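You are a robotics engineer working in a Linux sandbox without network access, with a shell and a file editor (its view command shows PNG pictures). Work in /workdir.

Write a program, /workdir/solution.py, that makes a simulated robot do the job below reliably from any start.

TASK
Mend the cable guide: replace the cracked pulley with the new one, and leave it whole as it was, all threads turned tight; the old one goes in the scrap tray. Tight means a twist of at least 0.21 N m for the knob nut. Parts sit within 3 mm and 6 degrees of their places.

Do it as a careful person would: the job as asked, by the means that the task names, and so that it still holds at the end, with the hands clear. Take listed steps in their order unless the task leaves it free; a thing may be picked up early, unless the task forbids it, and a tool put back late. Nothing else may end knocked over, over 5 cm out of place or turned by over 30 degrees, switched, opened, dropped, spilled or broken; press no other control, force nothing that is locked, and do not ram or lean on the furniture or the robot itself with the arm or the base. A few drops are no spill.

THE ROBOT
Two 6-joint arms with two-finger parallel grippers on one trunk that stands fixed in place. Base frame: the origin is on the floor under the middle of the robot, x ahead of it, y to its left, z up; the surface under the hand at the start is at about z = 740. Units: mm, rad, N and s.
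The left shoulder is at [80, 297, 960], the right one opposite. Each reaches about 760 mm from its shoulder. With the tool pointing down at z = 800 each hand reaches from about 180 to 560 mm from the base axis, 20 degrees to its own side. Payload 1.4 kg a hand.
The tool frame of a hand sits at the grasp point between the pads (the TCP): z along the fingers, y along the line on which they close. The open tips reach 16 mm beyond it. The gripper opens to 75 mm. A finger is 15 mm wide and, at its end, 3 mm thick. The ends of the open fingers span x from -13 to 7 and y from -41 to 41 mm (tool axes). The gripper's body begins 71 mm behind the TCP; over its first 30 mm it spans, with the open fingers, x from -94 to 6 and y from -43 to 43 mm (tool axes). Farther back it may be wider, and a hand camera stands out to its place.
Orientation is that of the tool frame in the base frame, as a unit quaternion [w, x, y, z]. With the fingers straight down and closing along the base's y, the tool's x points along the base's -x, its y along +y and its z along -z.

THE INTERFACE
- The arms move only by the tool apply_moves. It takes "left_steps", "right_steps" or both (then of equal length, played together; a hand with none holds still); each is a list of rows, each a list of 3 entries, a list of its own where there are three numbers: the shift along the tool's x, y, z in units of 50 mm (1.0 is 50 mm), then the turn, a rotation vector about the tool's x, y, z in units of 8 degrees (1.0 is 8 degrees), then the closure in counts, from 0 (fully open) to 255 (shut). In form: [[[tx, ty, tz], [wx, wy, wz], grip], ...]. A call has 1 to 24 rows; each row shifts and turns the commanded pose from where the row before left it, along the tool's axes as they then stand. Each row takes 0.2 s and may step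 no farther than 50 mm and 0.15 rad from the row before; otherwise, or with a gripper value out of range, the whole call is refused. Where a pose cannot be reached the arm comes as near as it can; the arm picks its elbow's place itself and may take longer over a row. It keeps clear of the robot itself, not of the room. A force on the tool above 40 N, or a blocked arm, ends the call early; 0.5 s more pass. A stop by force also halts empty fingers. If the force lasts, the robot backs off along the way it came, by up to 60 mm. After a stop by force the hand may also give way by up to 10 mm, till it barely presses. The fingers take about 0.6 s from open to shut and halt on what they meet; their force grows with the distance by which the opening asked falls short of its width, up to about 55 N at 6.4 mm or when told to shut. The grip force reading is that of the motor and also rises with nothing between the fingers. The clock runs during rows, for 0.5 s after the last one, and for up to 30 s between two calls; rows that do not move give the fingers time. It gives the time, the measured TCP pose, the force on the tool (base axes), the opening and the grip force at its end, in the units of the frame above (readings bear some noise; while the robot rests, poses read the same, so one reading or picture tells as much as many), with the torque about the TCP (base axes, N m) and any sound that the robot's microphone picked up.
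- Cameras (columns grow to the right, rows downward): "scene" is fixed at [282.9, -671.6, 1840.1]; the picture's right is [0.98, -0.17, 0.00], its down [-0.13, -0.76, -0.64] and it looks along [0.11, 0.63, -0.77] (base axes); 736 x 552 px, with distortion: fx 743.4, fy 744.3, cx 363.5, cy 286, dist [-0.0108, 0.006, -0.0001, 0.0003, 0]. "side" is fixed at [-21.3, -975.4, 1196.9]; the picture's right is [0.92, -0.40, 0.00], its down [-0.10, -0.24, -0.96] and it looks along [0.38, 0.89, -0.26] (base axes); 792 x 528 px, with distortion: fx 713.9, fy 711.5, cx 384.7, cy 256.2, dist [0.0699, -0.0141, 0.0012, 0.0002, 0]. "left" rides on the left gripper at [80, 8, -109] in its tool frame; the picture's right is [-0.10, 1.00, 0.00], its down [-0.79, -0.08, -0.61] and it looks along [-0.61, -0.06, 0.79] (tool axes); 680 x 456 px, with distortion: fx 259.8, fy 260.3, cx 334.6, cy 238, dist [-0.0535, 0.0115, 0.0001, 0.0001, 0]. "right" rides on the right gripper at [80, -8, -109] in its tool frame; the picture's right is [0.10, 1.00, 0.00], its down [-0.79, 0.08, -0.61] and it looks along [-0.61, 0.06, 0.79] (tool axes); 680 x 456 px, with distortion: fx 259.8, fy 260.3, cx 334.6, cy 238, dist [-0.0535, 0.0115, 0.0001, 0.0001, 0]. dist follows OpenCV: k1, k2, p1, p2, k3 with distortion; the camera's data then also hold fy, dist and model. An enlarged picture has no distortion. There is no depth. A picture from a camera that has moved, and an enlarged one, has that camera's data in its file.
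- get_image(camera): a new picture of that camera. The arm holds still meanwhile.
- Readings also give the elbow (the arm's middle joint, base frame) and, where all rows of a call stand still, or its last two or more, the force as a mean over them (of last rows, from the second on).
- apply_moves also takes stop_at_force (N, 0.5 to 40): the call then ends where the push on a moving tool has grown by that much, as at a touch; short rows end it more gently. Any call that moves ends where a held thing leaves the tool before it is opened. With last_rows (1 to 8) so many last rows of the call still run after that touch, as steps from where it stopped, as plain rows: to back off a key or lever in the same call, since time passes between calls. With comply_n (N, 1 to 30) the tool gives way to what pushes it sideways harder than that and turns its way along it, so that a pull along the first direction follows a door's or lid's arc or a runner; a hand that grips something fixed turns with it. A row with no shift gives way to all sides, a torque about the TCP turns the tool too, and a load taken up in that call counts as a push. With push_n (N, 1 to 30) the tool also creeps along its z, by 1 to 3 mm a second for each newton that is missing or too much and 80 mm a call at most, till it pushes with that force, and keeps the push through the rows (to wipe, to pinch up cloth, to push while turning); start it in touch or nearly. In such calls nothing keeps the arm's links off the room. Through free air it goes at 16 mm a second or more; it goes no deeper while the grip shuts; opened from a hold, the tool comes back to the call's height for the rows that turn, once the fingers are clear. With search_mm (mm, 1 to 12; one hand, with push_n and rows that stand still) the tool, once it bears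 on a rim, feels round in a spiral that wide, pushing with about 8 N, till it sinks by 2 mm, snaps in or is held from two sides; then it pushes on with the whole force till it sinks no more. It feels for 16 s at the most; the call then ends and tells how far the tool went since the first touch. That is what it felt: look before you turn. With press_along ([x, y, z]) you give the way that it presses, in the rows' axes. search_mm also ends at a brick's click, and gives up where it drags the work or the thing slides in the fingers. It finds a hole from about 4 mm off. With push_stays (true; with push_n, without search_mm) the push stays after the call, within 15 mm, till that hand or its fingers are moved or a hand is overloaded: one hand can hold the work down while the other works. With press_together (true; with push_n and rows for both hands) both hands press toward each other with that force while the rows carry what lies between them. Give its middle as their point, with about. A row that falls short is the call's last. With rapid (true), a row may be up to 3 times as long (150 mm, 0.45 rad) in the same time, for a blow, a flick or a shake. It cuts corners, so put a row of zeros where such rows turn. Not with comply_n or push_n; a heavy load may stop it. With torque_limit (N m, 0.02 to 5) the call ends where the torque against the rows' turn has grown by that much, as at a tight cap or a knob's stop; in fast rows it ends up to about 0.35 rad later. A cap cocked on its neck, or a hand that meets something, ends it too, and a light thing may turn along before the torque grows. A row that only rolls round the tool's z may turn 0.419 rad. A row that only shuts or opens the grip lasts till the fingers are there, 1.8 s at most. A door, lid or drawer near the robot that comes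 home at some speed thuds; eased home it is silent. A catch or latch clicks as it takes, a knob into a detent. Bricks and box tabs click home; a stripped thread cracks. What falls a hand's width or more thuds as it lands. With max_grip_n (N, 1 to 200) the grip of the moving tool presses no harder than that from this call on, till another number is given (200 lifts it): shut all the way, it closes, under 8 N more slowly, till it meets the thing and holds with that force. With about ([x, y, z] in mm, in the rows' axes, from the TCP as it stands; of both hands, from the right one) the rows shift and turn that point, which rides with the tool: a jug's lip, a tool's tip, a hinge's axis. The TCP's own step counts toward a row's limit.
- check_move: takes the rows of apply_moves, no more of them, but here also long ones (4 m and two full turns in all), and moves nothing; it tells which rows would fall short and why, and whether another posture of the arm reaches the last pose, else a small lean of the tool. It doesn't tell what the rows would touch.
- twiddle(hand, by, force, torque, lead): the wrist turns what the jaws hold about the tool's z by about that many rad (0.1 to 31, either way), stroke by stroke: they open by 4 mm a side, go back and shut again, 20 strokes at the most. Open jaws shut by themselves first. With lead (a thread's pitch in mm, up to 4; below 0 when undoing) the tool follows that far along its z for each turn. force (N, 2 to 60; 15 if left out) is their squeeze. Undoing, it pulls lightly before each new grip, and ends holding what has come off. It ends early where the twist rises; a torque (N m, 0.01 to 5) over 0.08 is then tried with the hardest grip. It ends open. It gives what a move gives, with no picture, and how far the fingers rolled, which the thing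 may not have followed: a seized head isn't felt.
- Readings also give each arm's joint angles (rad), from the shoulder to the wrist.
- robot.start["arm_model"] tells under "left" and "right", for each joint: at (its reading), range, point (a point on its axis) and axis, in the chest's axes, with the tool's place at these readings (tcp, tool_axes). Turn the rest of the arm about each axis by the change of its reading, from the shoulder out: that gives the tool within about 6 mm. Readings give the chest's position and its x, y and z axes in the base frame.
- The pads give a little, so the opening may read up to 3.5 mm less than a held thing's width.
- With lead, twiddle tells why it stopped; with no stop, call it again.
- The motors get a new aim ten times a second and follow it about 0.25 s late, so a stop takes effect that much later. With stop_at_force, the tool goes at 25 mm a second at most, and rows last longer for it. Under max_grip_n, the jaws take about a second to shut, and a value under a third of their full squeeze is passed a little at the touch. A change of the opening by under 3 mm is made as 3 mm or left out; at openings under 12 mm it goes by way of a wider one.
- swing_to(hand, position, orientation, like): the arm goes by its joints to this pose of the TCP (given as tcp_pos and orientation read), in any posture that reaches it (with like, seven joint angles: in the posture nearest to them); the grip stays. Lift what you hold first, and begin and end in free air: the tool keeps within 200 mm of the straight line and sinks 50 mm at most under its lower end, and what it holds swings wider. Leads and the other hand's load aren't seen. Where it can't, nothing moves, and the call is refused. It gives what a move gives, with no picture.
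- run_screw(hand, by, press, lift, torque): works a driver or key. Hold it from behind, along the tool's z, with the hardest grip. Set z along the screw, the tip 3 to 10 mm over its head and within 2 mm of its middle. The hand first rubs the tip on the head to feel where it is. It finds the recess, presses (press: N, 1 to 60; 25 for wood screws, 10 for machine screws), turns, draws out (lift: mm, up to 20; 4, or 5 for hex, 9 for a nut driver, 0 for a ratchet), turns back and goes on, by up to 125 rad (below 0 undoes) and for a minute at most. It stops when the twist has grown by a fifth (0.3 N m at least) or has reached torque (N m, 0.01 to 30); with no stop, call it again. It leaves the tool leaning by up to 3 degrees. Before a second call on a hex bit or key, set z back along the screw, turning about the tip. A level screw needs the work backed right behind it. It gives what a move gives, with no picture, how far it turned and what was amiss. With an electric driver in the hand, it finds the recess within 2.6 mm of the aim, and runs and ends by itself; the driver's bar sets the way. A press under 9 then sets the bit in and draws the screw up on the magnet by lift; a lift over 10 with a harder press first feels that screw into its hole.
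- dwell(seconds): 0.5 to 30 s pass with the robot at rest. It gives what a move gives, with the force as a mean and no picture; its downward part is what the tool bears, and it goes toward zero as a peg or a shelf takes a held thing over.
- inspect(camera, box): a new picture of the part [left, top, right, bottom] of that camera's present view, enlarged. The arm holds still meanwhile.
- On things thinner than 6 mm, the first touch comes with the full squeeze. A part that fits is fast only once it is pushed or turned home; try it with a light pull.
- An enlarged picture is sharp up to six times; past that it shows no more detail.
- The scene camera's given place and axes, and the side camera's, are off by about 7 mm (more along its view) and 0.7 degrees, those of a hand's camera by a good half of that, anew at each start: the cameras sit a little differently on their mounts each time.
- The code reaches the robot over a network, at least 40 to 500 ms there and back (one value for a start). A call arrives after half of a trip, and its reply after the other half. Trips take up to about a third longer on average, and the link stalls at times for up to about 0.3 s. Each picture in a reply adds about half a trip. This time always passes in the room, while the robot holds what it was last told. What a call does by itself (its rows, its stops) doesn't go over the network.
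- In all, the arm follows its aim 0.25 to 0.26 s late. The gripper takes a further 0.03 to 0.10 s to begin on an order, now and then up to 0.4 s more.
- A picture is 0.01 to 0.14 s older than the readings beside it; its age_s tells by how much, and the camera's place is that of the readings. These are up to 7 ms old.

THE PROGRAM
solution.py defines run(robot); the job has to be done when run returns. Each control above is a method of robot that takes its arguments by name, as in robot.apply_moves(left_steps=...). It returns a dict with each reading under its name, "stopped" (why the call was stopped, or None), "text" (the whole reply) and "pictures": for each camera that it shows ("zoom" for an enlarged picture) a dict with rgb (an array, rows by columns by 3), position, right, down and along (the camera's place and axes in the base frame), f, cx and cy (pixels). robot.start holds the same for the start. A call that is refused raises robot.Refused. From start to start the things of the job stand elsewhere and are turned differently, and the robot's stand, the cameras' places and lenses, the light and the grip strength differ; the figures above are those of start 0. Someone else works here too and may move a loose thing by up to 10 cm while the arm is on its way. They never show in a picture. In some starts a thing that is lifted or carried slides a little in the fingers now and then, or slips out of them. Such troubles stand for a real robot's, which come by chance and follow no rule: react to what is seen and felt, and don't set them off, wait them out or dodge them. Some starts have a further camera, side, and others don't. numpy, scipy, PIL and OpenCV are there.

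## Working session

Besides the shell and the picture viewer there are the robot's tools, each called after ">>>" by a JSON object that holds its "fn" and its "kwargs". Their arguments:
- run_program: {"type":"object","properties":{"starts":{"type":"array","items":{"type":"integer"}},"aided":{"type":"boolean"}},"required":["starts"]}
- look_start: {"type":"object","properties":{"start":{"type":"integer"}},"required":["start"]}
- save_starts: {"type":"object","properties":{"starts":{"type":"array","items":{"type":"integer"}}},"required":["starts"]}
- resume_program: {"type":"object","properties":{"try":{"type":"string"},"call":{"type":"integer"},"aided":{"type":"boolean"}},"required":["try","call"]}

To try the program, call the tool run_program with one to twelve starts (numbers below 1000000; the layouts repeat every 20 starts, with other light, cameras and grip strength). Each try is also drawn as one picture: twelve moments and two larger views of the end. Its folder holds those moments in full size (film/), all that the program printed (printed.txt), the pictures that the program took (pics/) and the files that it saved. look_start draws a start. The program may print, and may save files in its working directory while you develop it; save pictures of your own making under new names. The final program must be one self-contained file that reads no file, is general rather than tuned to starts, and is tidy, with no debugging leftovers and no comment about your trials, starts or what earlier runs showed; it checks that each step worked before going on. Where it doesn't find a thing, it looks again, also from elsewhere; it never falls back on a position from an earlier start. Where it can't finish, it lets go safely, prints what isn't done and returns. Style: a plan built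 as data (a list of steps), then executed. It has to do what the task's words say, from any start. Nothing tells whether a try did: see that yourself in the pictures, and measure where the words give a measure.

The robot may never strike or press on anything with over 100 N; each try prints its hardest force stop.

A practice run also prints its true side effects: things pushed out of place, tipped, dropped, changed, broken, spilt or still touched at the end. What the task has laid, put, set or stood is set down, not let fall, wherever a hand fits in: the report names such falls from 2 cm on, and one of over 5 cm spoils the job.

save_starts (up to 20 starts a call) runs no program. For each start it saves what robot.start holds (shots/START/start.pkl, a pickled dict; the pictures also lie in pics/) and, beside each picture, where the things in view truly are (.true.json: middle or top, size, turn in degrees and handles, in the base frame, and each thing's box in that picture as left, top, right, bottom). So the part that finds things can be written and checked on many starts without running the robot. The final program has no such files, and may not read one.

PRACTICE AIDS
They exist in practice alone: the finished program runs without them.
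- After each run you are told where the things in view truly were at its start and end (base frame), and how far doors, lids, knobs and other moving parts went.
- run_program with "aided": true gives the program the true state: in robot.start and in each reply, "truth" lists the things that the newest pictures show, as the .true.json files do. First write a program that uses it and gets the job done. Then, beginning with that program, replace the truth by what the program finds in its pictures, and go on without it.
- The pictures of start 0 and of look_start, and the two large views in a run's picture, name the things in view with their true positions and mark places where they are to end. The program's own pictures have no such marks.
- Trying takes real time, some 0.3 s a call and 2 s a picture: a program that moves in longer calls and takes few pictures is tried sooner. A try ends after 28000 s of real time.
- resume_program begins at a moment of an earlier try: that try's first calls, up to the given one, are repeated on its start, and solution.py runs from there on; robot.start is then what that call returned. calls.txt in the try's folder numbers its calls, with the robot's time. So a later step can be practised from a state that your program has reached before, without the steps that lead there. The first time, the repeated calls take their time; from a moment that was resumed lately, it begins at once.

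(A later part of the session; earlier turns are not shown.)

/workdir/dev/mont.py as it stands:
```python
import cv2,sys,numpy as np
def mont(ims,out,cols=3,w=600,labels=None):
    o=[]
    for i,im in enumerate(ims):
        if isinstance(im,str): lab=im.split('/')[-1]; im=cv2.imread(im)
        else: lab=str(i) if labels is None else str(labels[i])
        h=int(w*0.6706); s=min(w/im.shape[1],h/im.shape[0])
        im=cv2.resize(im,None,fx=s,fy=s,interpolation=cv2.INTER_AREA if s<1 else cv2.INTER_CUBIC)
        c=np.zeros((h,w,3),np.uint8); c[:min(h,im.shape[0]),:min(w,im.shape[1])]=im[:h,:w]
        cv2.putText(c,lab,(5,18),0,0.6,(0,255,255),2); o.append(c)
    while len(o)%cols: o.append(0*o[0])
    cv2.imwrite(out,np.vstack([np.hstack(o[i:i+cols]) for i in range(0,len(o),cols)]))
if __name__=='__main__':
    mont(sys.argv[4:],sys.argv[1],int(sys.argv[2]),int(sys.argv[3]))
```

View /workdir/pics/a.png

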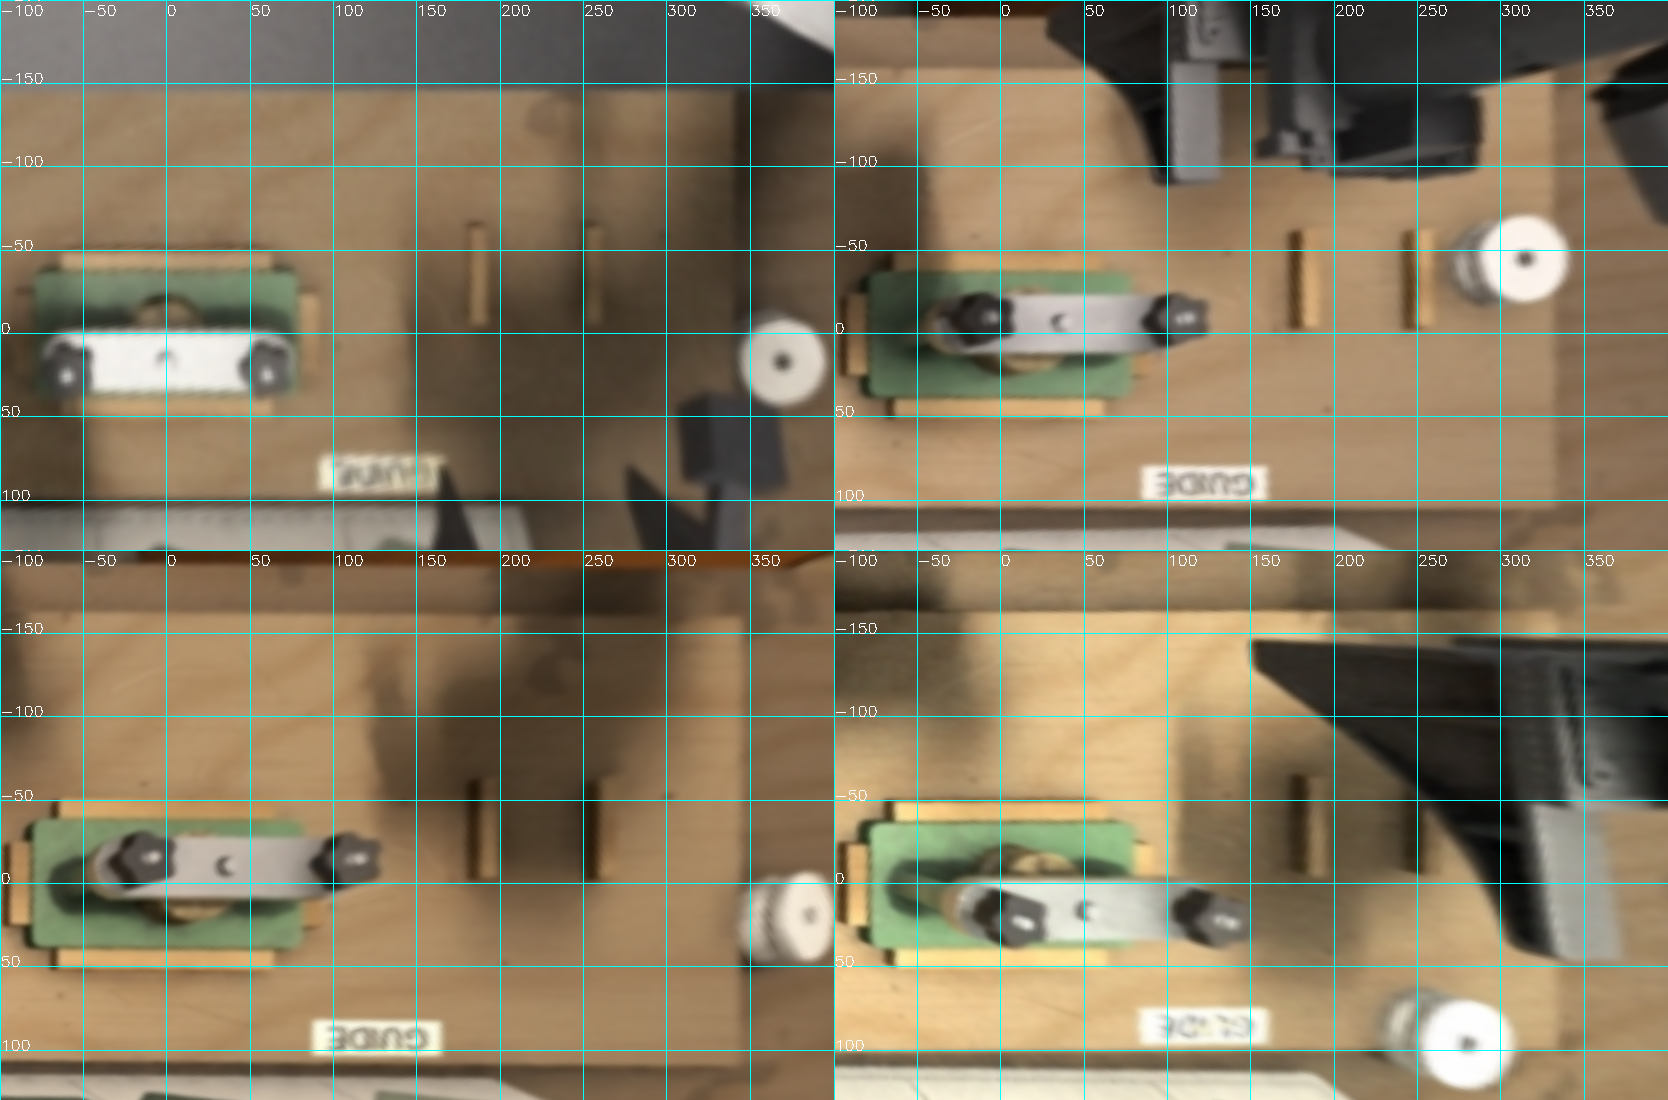

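```bash
cd /workdir && ls dev runs && cat dev/geom.py dev/shapes.py dev/build.py
```

```text
dev:
an1.py
arm.py
build.py
dbg.py
geom.py
kin.py
mont.py
shapes.py
t1.py
t2.py
t3.py
t4.py
t5.py
vision.py
x1.py
x2.py
x3.py

runs:
002_start0
003_start0
003_start5
004_start4
005_start0
006_start4
007_start4
008_start14
008_start4
008_start6
008_start9
import math

import cv2
import numpy as np
from scipy.spatial.transform import Rotation

# ---------------------------------------------------------------- geometry

DEG = math.pi / 180
UP = np.array([0.0, 0.0, 1.0])


def rot(vector):
    return cv2.Rodrigues(np.asarray(vector, float))[0]


def rotvec(matrix):
    return Rotation.from_matrix(matrix).as_rotvec()


def pose(position=(0, 0, 0), axes=None):
    out = np.eye(4)
    out[:3, 3] = position
    if axes is not None:
        out[:3, :3] = axes
    return out


def flat(x, y, z, yaw=0.0):
    """An upright pose."""
    return pose((x, y, z), rot(UP * yaw))


def inv(T):
    return pose(-T[:3, :3].T @ T[:3, 3], T[:3, :3].T)


def apply(T, points):
    return np.asarray(points, float) @ T[:3, :3].T + T[:3, 3]


def shifted(T, offset):
    return pose(T[:3, 3] + offset, T[:3, :3])


def yaw_of(T):
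    return math.atan2(T[1, 0] - T[0, 1], T[0, 0] + T[1, 1])


def tilt_of(T):
    return math.acos(np.clip(T[2, 2], -1, 1))


def wrap(angle, period=2 * math.pi):
    return (angle + period / 2) % period - period / 2


def norm(vector):
    return float(np.linalg.norm(vector))


def turn_between(a, b):
    """The shortest rotation that takes direction a to direction b."""
    axis = np.cross(a, b)
    return rot(axis / (norm(axis) + 1e-12) * math.atan2(norm(axis), a @ b))


def downward(yaw=0.0, lean=0.0):
    """Tool axes, fingers down; a positive lean tips the wrist over to the camera's side."""
    return rot(UP * yaw) @ np.diag([-1.0, 1.0, -1.0]) @ rot((0, -lean, 0))

from vision import *  # DEV

# ---------------------------------------------------------------- the parts' sizes (mm)

BOARD_Z = 753.0  # the parts board's top, near enough: the cameras measure from the guide itself
STUD_Y = 56.0
STUD_TOP = 64.0
AXLE_TOP = 48.5
PLATE = box_outline(37.8, 79.8, 7, 2.5)
STAR = star_outline((13.9, 1.9))
BAR_OUTLINE = box_outline(16.8, 72.8, 16.8, 2.5)
TRAY_RIM = box_outline(55, 60, 9, 3.0)


def frame_shape():
    shape = Shape().rim(PLATE, 8, kind=GREEN).block(38, 80, 7, 0, 8)
    for sign in (1, -1):
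        stud = (0, sign * STUD_Y)
        shape.pillar(8, 8, 38, stud).rim(circle(8), 8, stud, 1).rim(circle(7.8), 38, stud)
        shape.pillar(4, 38, STUD_TOP - 1.5, stud).rim(circle(3.1, 0.7), STUD_TOP, stud)
        for half, at in (((6, 64), (sign * 44.5, 0)), ((24.5, 6), (0, sign * 86.5))):
            points, normals = box_outline(*half, 0, 4.0)
            outer = normals @ at > -1
            shape.rim((points[outer], normals[outer]), 6, at).block(*half, 0, 0, 6, at)
    return shape.pillar(5, 10, AXLE_TOP - 1.5).rim(circle(3.9, 0.7), AXLE_TOP)


def nut_shape():
    shape = Shape().rim(STAR, 16).rim(STAR, 6, side=1).rim(circle(4.4, 1.0), 16)
    return shape.block(12, 12, 12, 6, 16).block(8, 8, 8, 0, 6)


def bar_shape():
    shape = Shape().rim(BAR_OUTLINE, 8).rim(box_outline(17, 73, 17, 2.5), 0, side=1)
    for y, radius in ((-STUD_Y, 4.6), (0, 5.5), (STUD_Y, 4.6)):
        shape.rim(circle(radius, 1.0), 8, (0, y))
    return shape.block(17, 73, 17, 0, 8)


def collar_shape():
    shape = Shape().rim(circle(10.8, 1.0), 9).rim(circle(11, 1.0), 0, side=1)
    return shape.rim(circle(5.5, 1.0), 9).pillar(11, 0, 9)


def pulley_shape():
    shape = Shape().rim(circle(25.7, 2.0), 18).rim(circle(5.6, 1.0), 18)
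    shape.rim(circle(26, 3.0), 13, side=1).rim(circle(26, 2.0), 0, side=1)
    return shape.block(26, 26, 26, 13, 18).block(26, 26, 26, 0, 5).block(20, 20, 20, 5, 13)


FRAME, NUT, BAR, COLLAR, PULLEY = frame_shape(), nut_shape(), bar_shape(), collar_shape(), pulley_shape()

import sys,re
out=''
for f in sys.argv[1:]:
    t=open(f'/workdir/dev/{f}.py').read()
    t=''.join(l for l in t.splitlines(True) if '# DEV' not in l)
    out+=t.strip('\n')+'\n\n\n'
open('/workdir/solution.py','w').write(out.rstrip('\n')+'\n')
```

```bash
cd /workdir && cat dev/vision.py
```

```text
from geom import *  # DEV

# ---------------------------------------------------------------- shapes

ANY, GREEN, RED = 0, 1, 2  # the kind of contrast that an edge is known by


def box_outline(half_x, half_y, radius, step):
    """Points and outward normals round a box with rounded corners (a disc, if all are equal)."""
    points, normals = [], []
    core = np.array([half_x - radius, half_y - radius])
    for quarter, sign in enumerate([(1, 1), (-1, 1), (-1, -1), (1, -1)]):
        corner = core * sign
        count = max(int(round(radius * math.pi / 2 / step)), 4 if radius > 1 else 0)
        for angle in (quarter + (np.arange(count) + 0.5) / max(count, 1)) * math.pi / 2:
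            normals.append((math.cos(angle), math.sin(angle)))
            points.append(corner + radius * np.array(normals[-1]))
        angle = (quarter + 1) * math.pi / 2
        out = np.array([math.cos(angle), math.sin(angle)])
        length = 2 * core[quarter % 2]
        count = int(round(length / step))
        for run in (np.arange(count) + 0.5) / max(count, 1) * length:
            normals.append(out)
            points.append(corner + radius * out + run * np.array([-out[1], out[0]]))
    return np.array(points), np.array(normals)


def circle(radius, step=1.5):
    return box_outline(radius, radius, radius, step)


def star_outline(harmonics, count=60):
    """Points and outward normals round a five-lobed knob, one lobe along x."""
    angle = np.arange(count) * 2 * math.pi / count
    radius = sum(a * np.cos(5 * k * angle) for k, a in enumerate(harmonics))
    slope = sum(-5 * k * a * np.sin(5 * k * angle) for k, a in enumerate(harmonics))
    out = np.c_[np.cos(angle), np.sin(angle)]
    normals = out - (slope / radius)[:, None] * np.c_[-out[:, 1], out[:, 0]]
    return out * radius[:, None], normals / np.linalg.norm(normals, axis=1)[:, None]


class Shape:
    """A part as a camera sees it: rims, upright round walls, and blocks that hide things."""

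    def __init__(self):
        self.points = np.zeros((0, 3))
        self.tangents = np.zeros((0, 3))
        self.normals = np.zeros((0, 3))
        self.facing = np.zeros((0, 3))
        self.kinds = np.zeros(0, int)
        self.walls = []
        self.blocks = []

    def rim(self, outline, z, at=(0, 0), side=0, kind=ANY):
        """A level edge; with side = 1 (or -1) it shows only where its outer (inner) wall does."""
        points, normals = outline
        count = len(points)
        normals = np.c_[normals, np.zeros(count)]
        self.points = np.r_[self.points, np.c_[points + at, np.full(count, z)]]
        self.tangents = np.r_[self.tangents, np.cross(UP, normals)]
        self.normals = np.r_[self.normals, normals]
        self.facing = np.r_[self.facing, normals * side if side else np.tile(UP, (count, 1))]
        self.kinds = np.r_[self.kinds, np.full(count, kind)]
        return self

    def block(self, half_x, half_y, radius, low, high, at=(0, 0)):
        self.blocks.append((np.array(at, float), np.array([half_x, half_y]) - radius, radius, low, high))
        return self

    def pillar(self, radius, low, high, at=(0, 0)):
        self.walls.append((np.array(at, float), radius, np.arange(low + 1, high - 0.5, 2.0)))
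        return self.block(radius, radius, radius, low, high, at)

    def edges(self, eye):
        """The edge points that face an eye at this place: points, tangents, normals, kinds."""
        sight = eye - self.points
        shown = (self.facing * sight).sum(1) > 0.12 * np.linalg.norm(sight, axis=1)
        parts = [(self.points[shown], self.tangents[shown], self.normals[shown], self.kinds[shown])]
        for at, radius, heights in self.walls:
            way = eye[:2] - at
            if norm(way) < radius + 0.15 * eye[2]:
                continue
            for sign in (1, -1):
                angle = math.atan2(way[1], way[0]) + sign * math.acos(radius / norm(way))
                out = np.tile([math.cos(angle), math.sin(angle), 0], (len(heights), 1))
                parts.append((out * radius + np.r_[at, 0] + heights[:, None] * UP,
                              out * 0 + UP, out, np.full(len(heights), ANY)))
        return [np.concatenate(column) for column in zip(*parts)]

    def hides(self, points, eye, margin):
        """Which points lie behind this shape, grown by the margin, as seen from the eye."""
        hidden = np.zeros(len(points), bool)
        sight = eye - points
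        run = sight[:, :2] / np.maximum(sight[:, 2:], 1e-3)
        for at, core, radius, low, high in self.blocks:
            near = np.maximum(low - points[:, 2], 0.3)
            far = high - points[:, 2]
            start = points[:, :2] - at
            if core.any():
                rises = near[:, None] + (far - near)[:, None] * np.linspace(0, 1, 5)
            else:
                closest = -(start * run).sum(1) / ((run * run).sum(1) + 1e-9)
                rises = np.clip(closest, near, np.maximum(near, far))[:, None]
            place = np.abs(start[:, None] + rises[:, :, None] * run[:, None]) - core
            outside = np.linalg.norm(np.maximum(place, 0), axis=2) + np.minimum(place.max(2), 0)
            hidden |= (far > near) & (outside.min(1) < radius + margin)
        return hidden


class Fingers:
    """The two fingers at an opening, in the tool's axes, as the hand's camera sees them."""

    OUTER = np.array([[7.0, 3.05, 15.3], [7.5, 7.25, -11.5], [7.5, 23.2, -50.0]])
    INNER = np.array([[7.0, 0.0, 16.0], [-4.1, 0.0, 16.0], [-17.3, 0.0, 1.0], [-24.5, 0.0, -8.5]])
    TIP = np.array([[7.0, 0.3, 16.0], [7.0, 2.2, 16.0]])

    def __init__(self, gap):
        self.gap = gap

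    def edges(self, eye):
        points, tangents = [], []
        for line, step in ((self.OUTER, 1.5), (self.INNER, 2.0), (self.TIP, 0.5)):
            for a, b in zip(line, line[1:]):
                count = int(norm(b - a) / step)
                for sign in (1, -1):
                    mirror = np.array([1, sign, 1])
                    along = (np.arange(count)[:, None] + 0.5) / count
                    points.append((a + along * (b - a) + (0, self.gap / 2, 0)) * mirror)
                    tangents.append(np.tile((b - a) / norm(b - a) * mirror, (count, 1)))
        points, tangents = np.concatenate(points), np.concatenate(tangents)
        return points, tangents, np.cross(tangents, eye - points) / 150, np.full(len(points), ANY)

    def hides(self, points, eye, margin):
        if margin < 0:
            return np.zeros(len(points), bool)
        margin += 0.8
        sight = points - eye
        front = eye + sight * ((7 - eye[0]) / np.minimum(sight[:, :1], -1e-3))
        beyond = np.abs(front[:, 1]) - self.gap / 2
        thickness = np.interp(-front[:, 2], -self.OUTER[:, 2], self.OUTER[:, 1])
        by_front = (front[:, 2] < 16 + margin) & (beyond > -margin) & (beyond < thickness + margin)
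        wall = np.sign(sight[:, 1:2]) * self.gap / 2
        side = eye + sight * ((wall - eye[1]) / (sight[:, 1:2] + 1e-9))
        depth = np.minimum(16, 20.5 + 1.1 * side[:, 0])
        by_side = (np.abs(points[:, 1]) > self.gap / 2 - margin) & (side[:, 0] < 7) \
            & (side[:, 2] < depth + 3 * margin)
        return (points[:, 0] < 7 + margin) & (by_front | by_side | (front[:, 2] < -57))


# ---------------------------------------------------------------- pictures

class View:
    """A picture without distortion, with the camera's pose as the robot reads it."""

    def __init__(self, picture):
        rgb = np.ascontiguousarray(picture["rgb"])
        self.f = float(picture["f"])
        self.centre = np.array([picture["cx"], picture["cy"]], float)
        self.usable = np.ones(rgb.shape[:2], np.uint8)
        if "dist" in picture:
            given = np.array([[self.f, 0, self.centre[0]],
                              [0, picture.get("fy", self.f), self.centre[1]], [0, 0, 1]])
            wanted = given.copy()
            wanted[1, 1] = self.f
            lens = np.array(picture["dist"], float)
            rgb = cv2.undistort(rgb, given, lens, None, wanted)
            self.usable = cv2.undistort(self.usable, given, lens, None, wanted)
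        self.rgb = rgb
        self.smooth = cv2.GaussianBlur(rgb.astype(np.float32), (0, 0), 0.7)
        axes = np.array([picture["right"], picture["down"], picture["along"]]).T
        self.pose = pose(picture["position"], Rotation.from_matrix(axes).as_matrix())

    def project(self, points):
        """Pixels of points given in the camera's axes."""
        return self.centre + self.f * points[..., :2] / np.maximum(points[..., 2:], 1.0)

    def shows(self, pixels, border=3):
        height, width = self.usable.shape
        column, row = np.rint(np.clip(pixels, -1e4, 1e4)).astype(int).T
        inside = (column >= border) & (row >= border) & (column < width - border) & (row < height - border)
        return inside & (self.usable[np.clip(row, 0, height - 1), np.clip(column, 0, width - 1)] > 0)

    def sample(self, pixels):
        pixels = pixels.astype(np.float32)
        return cv2.remap(self.smooth, pixels[..., 0], pixels[..., 1], cv2.INTER_LINEAR,
                         borderMode=cv2.BORDER_REPLICATE)


def visible_edges(view, shape, T, others=()):
    """The shape's edge points in sight at pose T (camera axes): points, pixels, normals, kinds."""
    eye = inv(T)[:3, 3]
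    points, tangents, normals, kinds = shape.edges(eye)
    seen = apply(T, points)
    pixels = view.project(seen)
    keep = view.shows(pixels) & (seen[:, 2] > 20) & ~shape.hides(points, eye, -0.05)
    for other, place in others:
        back = inv(place)
        keep &= ~other.hides(apply(back, seen), back[:3, 3], 0.7)
    along = view.project(apply(T, points + 0.1 * tangents)) - pixels
    across = np.c_[along[:, 1], -along[:, 0]] / (np.linalg.norm(along, axis=1)[:, None] + 1e-9)
    outward = view.project(apply(T, points + 0.1 * normals)) - pixels
    across *= np.where((across * outward).sum(1) < 0, -1, 1)[:, None]
    return points[keep], pixels[keep], across[keep], kinds[keep]


def tint(colours, kind):
    red, green, blue = np.moveaxis(colours, -1, 0)
    return ((green - red) if kind == GREEN else (red - green)) / (red + green + 16)


def edge_candidates(view, pixels, across, kinds, reach):
    """For each point, the offsets of the strongest edges across it, and their strengths (0 to 1)."""
    steps = np.arange(-reach - 2, reach + 3)
    line = pixels[:, None] + steps[None, :, None] * across[:, None]
    along = np.c_[-across[:, 1], across[:, 0]][:, None]
    colours = sum(view.sample(line + shift * along) for shift in (-1.2, 0, 1.2)) / 3
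    change = np.linalg.norm(colours[:, 2:] - colours[:, :-2], axis=2)
    contrast = change / (np.linalg.norm(colours[:, 1:-1], axis=2) + 40)
    fit = np.ones_like(contrast)
    for kind in (GREEN, RED):
        chosen = kinds == kind
        shade = cv2.blur(tint(colours, kind), (3, 1))[chosen]
        padded = np.pad(shade, ((0, 0), (1, 1)), "edge")
        fit[chosen] = np.clip((padded[:, :-4] - padded[:, 4:]) / 0.05, 0.15, 1.5)
    before, here, after = change[:, :-2], change[:, 1:-1], change[:, 2:]
    peak = (here > before) & (here >= after)
    offsets = steps[2:-2] + 0.5 * (before - after) / np.minimum(before - 2 * here + after, -1e-6)
    strength = peak * (fit * contrast ** 2 / (contrast ** 2 + 0.06 ** 2))[:, 1:-1]
    best = np.argsort(-strength, axis=1)[:, :5]
    return np.take_along_axis(offsets, best, 1), np.take_along_axis(strength, best, 1)


def fit_shape(view, shape, guess, spread, others=(), reach=8, start=None):
    """Fits a shape's edges to a picture.

    Poses are in camera axes; spread holds the guess's six uncertainties (mm, rad, the shape's
    own axes). Gives the pose, the share of edge points that found an edge, and their number.
    """
    T = (guess if start is None else start).copy()
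    prior = np.diag(1 / np.asarray(spread, float) ** 2)
    score, count = 0.0, 0
    for span, widths in ((reach, (reach / 2, reach / 2, reach / 3, reach / 4)),
                         (max(reach // 2, 4), (2.0, 1.5, 1.2)), (3, (1.0, 0.8, 0.8))):
        points, pixels, across, kinds = visible_edges(view, shape, T, others)
        count = len(points)
        if count < 10:
            return T, 0.0, count
        offsets, strengths = edge_candidates(view, pixels, across, kinds, span)
        for width in widths:
            seen = apply(T, points)
            misses = offsets - ((view.project(seen) - pixels) * across).sum(1)[:, None]
            likely = strengths * np.exp(-0.5 * (misses / width) ** 2)
            total = likely.sum(1)
            target = (likely * misses).sum(1) / (total + 1e-9)
            weight = total / (total + 0.15) / (2 * width) ** 2
            slope = np.c_[across, -(across * seen[:, :2]).sum(1) / seen[:, 2]] * (view.f / seen[:, 2:])
            slope = slope @ T[:3, :3]
            J = np.c_[slope, np.cross(points, slope)]
            away = inv(T) @ guess
            step = np.linalg.solve(J.T @ (J * weight[:, None]) + prior,
                                   J.T @ (weight * target) + prior @ np.r_[away[:3, 3], rotvec(away[:3, :3])])
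            T = T @ pose(step[:3], rot(step[3:]))
        score = float(np.minimum(likely.max(1), 1).mean())
    return T, score, count


def best_fit(view, shape, guess, spread, others=(), tries=8, enough=0.8, middle=0.0):
    """fit_shape from several starts, each scattered about the best so far."""
    random = np.random.default_rng(1)
    best = fit_shape(view, shape, guess, spread, others)
    scatter = np.minimum(spread, (1.5, 1.5, 2.0, 0.03, 0.03, 0.1 if spread[5] > 0.2 else 0.02))
    lift = pose(UP * middle)
    for attempt in range(tries):
        if attempt >= tries // 3 and best[1] > enough:
            break
        step = random.normal(size=6) * scatter
        start = best[0] @ lift @ pose(step[:3], rot(step[3:])) @ inv(lift)
        found = fit_shape(view, shape, guess, spread, others, start=start)
        if found[1] * found[2] ** 0.3 > best[1] * best[2] ** 0.3:
            best = found
    return best


def find_outline(view, plane, outline, radius, yaws=(0.0,), kind=ANY, others=(), count=4):
    """Where a flat outline lies in a plane (its pose in camera axes), within a radius of its origin.

    Gives the best few places as (score, x, y, yaw).
    """
    points, normals = outline
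    size = float(np.linalg.norm(points, axis=1).max())
    cell = max(0.8, size / 45, radius / 220)
    half = int((radius + size) / cell) + 3
    line = np.arange(-half, half + 1) * cell
    grid = np.stack([*np.meshgrid(line, line), np.zeros((len(line), len(line)))], -1)
    seen = apply(plane, grid)
    pixels = view.project(seen)
    valid = view.shows(pixels.reshape(-1, 2)).reshape(grid.shape[:2]) & (seen[..., 2] > 20)
    coarse = seen[::3, ::3]
    for other, place in others:
        back = inv(place)
        hidden = other.hides(apply(back, coarse.reshape(-1, 3)), back[:3, 3], 1.0).reshape(coarse.shape[:2])
        valid &= ~np.kron(hidden, np.ones((3, 3), bool))[:len(line), :len(line)]
    colours = cv2.GaussianBlur(view.sample(pixels), (0, 0), 1.0)
    layers = np.log(colours + 25) if kind == ANY else 3 * tint(colours, kind)[..., None]
    dx, dy = (cv2.Sobel(layers, cv2.CV_32F, *order, scale=1 / 8).reshape(layers.shape) for order in ((1, 0), (0, 1)))
    energy = (dx * dx + dy * dy).sum(2) + 0.03 ** 2
    if kind == ANY:
        field = [(dx * dx - dy * dy).sum(2) / energy, (2 * dx * dy).sum(2) / energy]
    else:
        field = [-dx[..., 0] / np.sqrt(energy), -dy[..., 0] / np.sqrt(energy)]
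    field = [cv2.GaussianBlur((layer * valid).astype(np.float32), (0, 0), 0.8) for layer in field]
    reach = int(size / cell) + 2
    scores = []
    for yaw in yaws:
        turn = rot(UP * yaw)[:2, :2]
        column, row = (np.rint(points @ turn.T / cell).astype(int) + reach).T
        angle = (np.arctan2(normals[:, 1], normals[:, 0]) + yaw) * (2 if kind == ANY else 1)
        total = 0
        for layer, wave in zip(field, (np.cos(angle), np.sin(angle))):
            template = np.zeros((2 * reach + 1,) * 2, np.float32)
            np.add.at(template, (row, column), wave / len(points))
            total = total + cv2.filter2D(layer, -1, template, borderType=cv2.BORDER_CONSTANT)
        scores.append(total)
    which, score = np.argmax(scores, 0), np.max(scores, 0)
    score[np.hypot(grid[..., 0], grid[..., 1]) > radius] = -1
    places = []
    while len(places) < count and score.max() > 0.08:
        row, column = np.unravel_index(score.argmax(), score.shape)
        places.append((float(score[row, column]), line[column], line[row], yaws[which[row, column]]))
        score[np.hypot(grid[..., 0] - line[column], grid[..., 1] - line[row]) < max(4, size / 5)] = -1
    return places
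```

```bash
cd /workdir && cat dev/arm.py dev/x3.py dev/dbg.py
```

```text
from shapes import *  # DEV

# ---------------------------------------------------------------- the arms

class Trouble(Exception):
    """A step cannot go on."""


class Chain:
    """An arm's kinematics, from the robot's own model of it."""

    MOVING = [0, 1, 3, 4, 5, 6]

    def __init__(self, start, side):
        model = start["arm_model"][side]
        chest = np.array(start["chest position"])
        self.rest, self.limits, points, axes = (
            np.array(model[key], float)[self.MOVING] for key in ("at", "range", "point", "axis"))
        self.points = points + chest
        self.axes = axes / np.linalg.norm(axes, axis=1)[:, None]
        self.tool = pose(model["tcp"] + chest, Rotation.from_matrix(np.array(model["tool_axes"]).T).as_matrix())

    def forward(self, q):
        """The tool's pose and the Jacobian."""
        R, t = np.eye(3), np.zeros(3)
        axes, points = np.zeros((6, 3)), np.zeros((6, 3))
        for j in range(6):
            axes[j], points[j] = R @ self.axes[j], R @ self.points[j] + t
            R = R @ rot(self.axes[j] * (q[j] - self.rest[j]))
            t = points[j] - R @ self.points[j]
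        T = pose(t, R) @ self.tool
        return T, np.r_[np.cross(axes, T[:3, 3] - points).T, axes.T]

    def inverse(self, target, seed=None):
        """Joint angles for a pose, or None."""
        q = np.array(self.rest if seed is None else seed, float)
        weights = np.array([1, 1, 1, 200, 200, 200.0])
        for _ in range(40):
            T, J = self.forward(q)
            miss = gap_between(T, target) * weights
            if norm(miss) < 0.01:
                return q
            J = J * weights[:, None]
            step = np.linalg.solve(J.T @ J + np.eye(6) * min(200, 4 * norm(miss)), J.T @ miss)
            q = np.clip(q + step * min(1, 0.5 / np.abs(step).max()), *self.limits.T)
        return None

    def room(self, target, seed=None):
        """How far (rad) a pose keeps the joints from their limits and the elbow from stretched."""
        q = self.inverse(target, seed)
        if q is None:
            return -1.0
        return float(min((q - self.limits[:, 0]).min(), (self.limits[:, 1] - q).min(), q[2] - 0.3))


def gap_between(T, target):
    return np.r_[target[:3, 3] - T[:3, 3], rotvec(target[:3, :3] @ T[:3, :3].T)]


def between(a, b, share):
    step = gap_between(a, b) * share
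    return pose(a[:3, 3] + step[:3], rot(step[3:]) @ a[:3, :3])


class Arm:
    """One arm. Its joints stick, so each is aimed past its goal by a lag that is learnt on the way.

    Poses are true ones: the readings, put right by what the hand's camera last saw.
    """

    ROW_S = 0.2
    TRAIL_S = np.array([0.05, 0.05, 0.05, 0.2, 0.25, 0.25])

    def __init__(self, robot, side):
        self.robot, self.side = robot, side
        self.chain = Chain(robot.start, side)
        self.lag_middle = np.array([0, 0, -0.010, 0.003, 0, 0])
        self.lag_half = np.array([0.009, 0.026, 0.013, 0.018, 0.015, 0.012])
        self.offset, self.skew = np.zeros(3), np.eye(3)
        self.closure = 0
        self.take(robot.start)
        self.aim = self.q.copy()
        self.nominal_mount = inv(self.read) @ View(robot.start["pictures"][side]).pose
        self.mount = self.nominal_mount.copy()

    def take(self, reply):
        side = self.side
        w, x, y, z = reply[side + "_orientation"]
        self.read = pose(reply[side + "_tcp_pos"], Rotation.from_quat([x, y, z, w]).as_matrix())
        angles = np.array(reply[side + "_joint angles"])[Chain.MOVING]
        solved = self.chain.inverse(self.read, angles)
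        self.q = angles if solved is None else solved
        self.gap = reply[side + "_finger_gap"]
        self.force = np.array(reply[side + "_ft_force"])
        self.reply = reply
        return reply

    @property
    def pose(self):
        return self.true_of(self.read)

    def true_of(self, read):
        return pose(read[:3, 3] + self.offset, self.skew @ read[:3, :3])

    def read_of(self, true):
        return pose(true[:3, 3] - self.offset, self.skew.T @ true[:3, :3])

    def correct(self, view, camera):
        """Takes the camera's true pose for a view as the new link between readings and truth."""
        read, true = view.pose @ inv(self.nominal_mount), camera @ inv(self.mount)
        self.offset, self.skew = true[:3, 3] - read[:3, 3], true[:3, :3] @ read[:3, :3].T

    def camera_at(self, view):
        return self.true_of(view.pose @ inv(self.nominal_mount)) @ self.mount

    def room(self, target):
        return self.chain.room(self.read_of(target))

    def joints_for(self, target, seed):
        q = self.chain.inverse(self.read_of(target), seed)
        if q is None:
            raise Trouble(f"the {self.side} arm cannot reach {np.round(target[:3, 3])}")
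        return q

    def play(self, aims, closures=None, **options):
        """Sends joint aims as rows; gives why the call stopped, if it did."""
        closures = [self.closure] * len(aims) if closures is None else closures
        last, rows, ends = self.chain.forward(self.aim)[0], [], []
        for aim, closure in zip(aims, closures):
            aim = np.clip(aim, self.chain.limits[:, 0] + 0.005, self.chain.limits[:, 1] - 0.005)
            origin, target = last, self.chain.forward(aim)[0]
            step = gap_between(origin, target)
            pieces = int(max(norm(step[:3]) / 48, norm(step[3:]) / 0.145)) + 1
            for piece in range(1, pieces + 1):
                here = between(origin, target, piece / pieces)
                row = inv(last) @ here
                rows.append([(row[:3, 3] / 50).round(6).tolist(),
                             (rotvec(row[:3, :3]) / (8 * DEG)).round(6).tolist(), int(closure)])
                ends.append(aim)
                last = here
        for first in range(0, len(rows), 24):
            chunk = rows[first:first + 24]
            reply = self.take(self.robot.apply_moves(**{self.side + "_steps": chunk}, **options))
            self.closure = chunk[-1][2]
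            if reply["stopped"]:
                self.aim = self.q + self.lag_middle
                return reply["stopped"]
        self.aim = ends[-1]
        return None

    def aims_along(self, path):
        """Aims that take the joints along a path of joint angles, and the way each last moves."""
        path = np.array(path)
        steps = np.diff(np.r_[[self.q], path], axis=0)
        ahead = np.r_[steps[1:], np.zeros((1, 6))]
        moving = np.ptp(np.r_[[self.q], path], axis=0) > 0.0012
        ways = np.sign(steps + 0.5 * ahead) * moving
        aims = path + self.lag_middle + ways * self.lag_half + self.TRAIL_S * (steps + ahead) / 2 / self.ROW_S
        ready = self.q + self.lag_middle + 0.8 * ways[0] * self.lag_half
        rest = path[-1] + self.lag_middle + ways[-1] * self.lag_half
        return [ready, *aims, rest, rest], ways[-1]

    def follow(self, path, learn=True, **options):
        before = self.q.copy()
        aims, ways = self.aims_along(path)
        stopped = self.play(aims, **options)
        if learn and not stopped:
            short = path[-1] - self.q
            stuck = np.abs(self.q - before) < 0.001
            short = np.where(stuck, ways * np.maximum(ways * short, 0.003), short) * np.abs(ways)
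            self.lag_middle += 0.55 * short
            self.lag_half = np.clip(self.lag_half + 0.25 * ways * np.clip(short, -0.01, 0.01), 0.005, 0.045)
        return stopped

    def glide(self, *targets, speed=120.0, **options):
        """Moves the tool along straight lines, at a speed in mm a second."""
        here, q, path = self.pose, self.q, []
        for target in targets:
            step = gap_between(here, target)
            count = int(max(norm(step[:3]) / speed, norm(step[3:]) / min(0.6, speed / 100)) / self.ROW_S) + 1
            for k in range(1, count + 1):
                q = self.joints_for(between(here, target, k / count), q)
                path.append(q)
            here = target
        return self.follow(path, **options)

    def settle(self, target, across=0.5, height=1.5, angle=0.8 * DEG, point=(0, 0, 0), tries=6):
        """Creeps on until a point of the tool is in place, by the finest joints that can do it."""
        weights = 1 / np.array([across, across, height, angle, angle, angle])
        for attempt in range(tries + 1):
            here, goal = self.pose @ pose(point), target @ pose(point)
            miss = gap_between(here, goal) * weights
            if max(norm(miss[:2]), abs(miss[2]), norm(miss[3:])) < 1 or attempt == tries:
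                return attempt < tries
            J = self.chain.forward(self.q)[1]
            J[:3] += np.cross(J[3:].T, self.read[:3, :3] @ np.asarray(point, float)).T
            J *= weights[:, None]
            for joints in ([3, 4, 5], [0, 3, 4, 5], [0, 2, 3, 4, 5], [0, 1, 2, 3, 4, 5]):
                step = np.zeros(6)
                step[joints] = np.linalg.lstsq(J[:, joints], miss, rcond=None)[0]
                left = miss - J @ step
                if max(2 * norm(left[:2]), abs(left[2]), norm(left[3:])) < 0.8:
                    break
            self.follow([self.q + step])

    def grip(self, closure, rows=4, **options):
        """Opens or shuts the fingers with the joints left free to give either way."""
        return self.play([self.q + self.lag_middle] * (rows + 1), [self.closure] + [closure] * rows, **options)

    def swing(self, target):
        read = self.read_of(target)
        x, y, z, w = Rotation.from_matrix(read[:3, :3]).as_quat()
        q = self.joints_for(target, self.q)
        self.take(self.robot.swing_to(hand=self.side, position=read[:3, 3].tolist(), orientation=[w, x, y, z],
                                      like=np.insert(q, 2, 0).tolist()))
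        self.aim = q

    def picture(self, box=None):
        if box is None:
            return View(self.robot.get_image(camera=self.side)["pictures"][self.side])
        return View(self.robot.inspect(camera=self.side, box=[int(v) for v in box])["pictures"]["zoom"])

import pickle,time
np.set_printoptions(precision=2,suppress=True,linewidth=200)
class Timed:
    def __init__(s,r): s.r=r; s.start=r.start; s.Refused=r.Refused; s.t={}
    def __getattr__(s,n):
        def f(**k):
            t=time.time(); o=getattr(s.r,n)(**k); s.t.setdefault(n,[]).append(time.time()-t); return o
        return f
def run(robot):
    t0=time.time(); robot=Timed(robot)
    C=np.array([t['centre'] for t in robot.start['truth'] if t['name']=='cover bar'][0])
    G=flat(C[0],C[1],753)
    side,oth_,sg=('left','right',1) if C[1]>0 else ('right','left',-1)
    a=Arm(robot,side); b=Arm(robot,oth_)
    b.swing(pose((220,-420*sg,1000),downward(-0.5*sg)))
    a.swing(G@pose((-20,0,130),downward()))
    a.take(robot.dwell(seconds=0.6))
    v=a.picture([190,150,480,345])
    r=max((best_fit(v,Fingers(a.gap),inv(a.mount)@pose(d),[4,4,4,.007,.007,.007]) for d in np.random.normal(size=(8,3))*2.5),key=lambda r:r[1])
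    a.mount=inv(r[0])
    log=[]
    def look(first=False):
        v=a.picture([130,20,540,295]); cam=a.camera_at(v); Tg=inv(cam)@G
        oth=[(Fingers(a.gap),inv(a.mount))]
        def fit(T,sp):
            o=oth+[(BAR,T@pose((0,0,38))),(PULLEY,T@pose((0,0,10)))]+[(Shape().block(16,16,16,6,15.5),T@pose((0,y,46))) for y in(-56,56)]
            return best_fit(v,FRAME,T,sp,o,tries=20,middle=20)
        r=fit(Tg,[4,4,4,.02,.02,.02])
        if first or r[1]<0.7:
            pl=find_outline(v,Tg@pose((0,0,8)),PLATE,45 if first else 15,np.arange(-8,9,2)*DEG if first else [0.],GREEN,oth)
            r=max([r]+[fit(Tg@flat(x,y,0,w),[10,10,10,.06,.06,.06]) for s,x,y,w in pl[:2]],key=lambda r:r[1])
        if r[1]>0.6 and r[2]>120: a.correct(v,G@inv(r[0]))
        log.append(dict(q=a.q.copy(),view=v.pose,cam=G@inv(r[0]),score=r[1],n=r[2],hist=list(hist),aim=a.aim.copy()))
    hist=[]
    fo=a.follow
    def follow(path,**k):
        hist.extend(path); return fo(path,**k)
    a.follow=follow
    look(True)
    rng=np.random.default_rng(0); n=0
    while n<26:
        yaw=rng.uniform(-2,2); lean=0 if n<18 else rng.uniform(-.4,.4)
        R=downward(yaw,lean)
        T=G@pose(np.array([rng.uniform(-30,30),rng.uniform(-50,50),rng.uniform(95,130)])+R[:,0]*[20,20,0],R)
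        if a.room(T)<0.1: continue
        try: a.glide(T,speed=150)
        except Trouble: continue
        look(); n+=1
    pickle.dump((robot.start['arm_model'],robot.start['chest position'],side,a.mount,a.nominal_mount,log),open('log.pkl','wb'))
    print(np.array([l['score'] for l in log]))
    print('wall',t0%10000,time.time()%10000,{k:(len(v),round(sum(v))) for k,v in robot.t.items()})
import json,sys,glob,pickle,os
sys.path.insert(0,'/workdir/dev')
from vision import *
from mont import mont
np.set_printoptions(precision=2,suppress=True,linewidth=200)
def loadpic(f):
    j=json.load(open(f[:-4]+'.json')); j['rgb']=cv2.imread(f)[:,:,::-1]; return j
def overlay(view,items,s=2,col=[(0,0,255),(255,255,0),(255,0,255),(0,255,255),(255,0,0),(0,255,0)]):
    im=cv2.resize(view.rgb[:,:,::-1],None,fx=s,fy=s,interpolation=cv2.INTER_CUBIC)
    for i,(sh,T) in enumerate(items):
        p,px,ac,k=visible_edges(view,sh,T,[o for j,o in enumerate(items) if j!=i])
        for u in px: cv2.circle(im,tuple(np.rint(((u+0.5)*s-0.5)*16).astype(int).tolist()),16,col[i%6],-1,cv2.LINE_AA,4)
    return im
def rectify(view,T,z,x0,x1,y0,y1,res):
    xs=np.arange(x0,x1,res); ys=np.arange(y0,y1,res)
    P=np.stack([*np.meshgrid(xs,ys,indexing='ij'),np.full((len(xs),len(ys)),z)],-1)
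    return view.sample(view.project(apply(T,P)))
```

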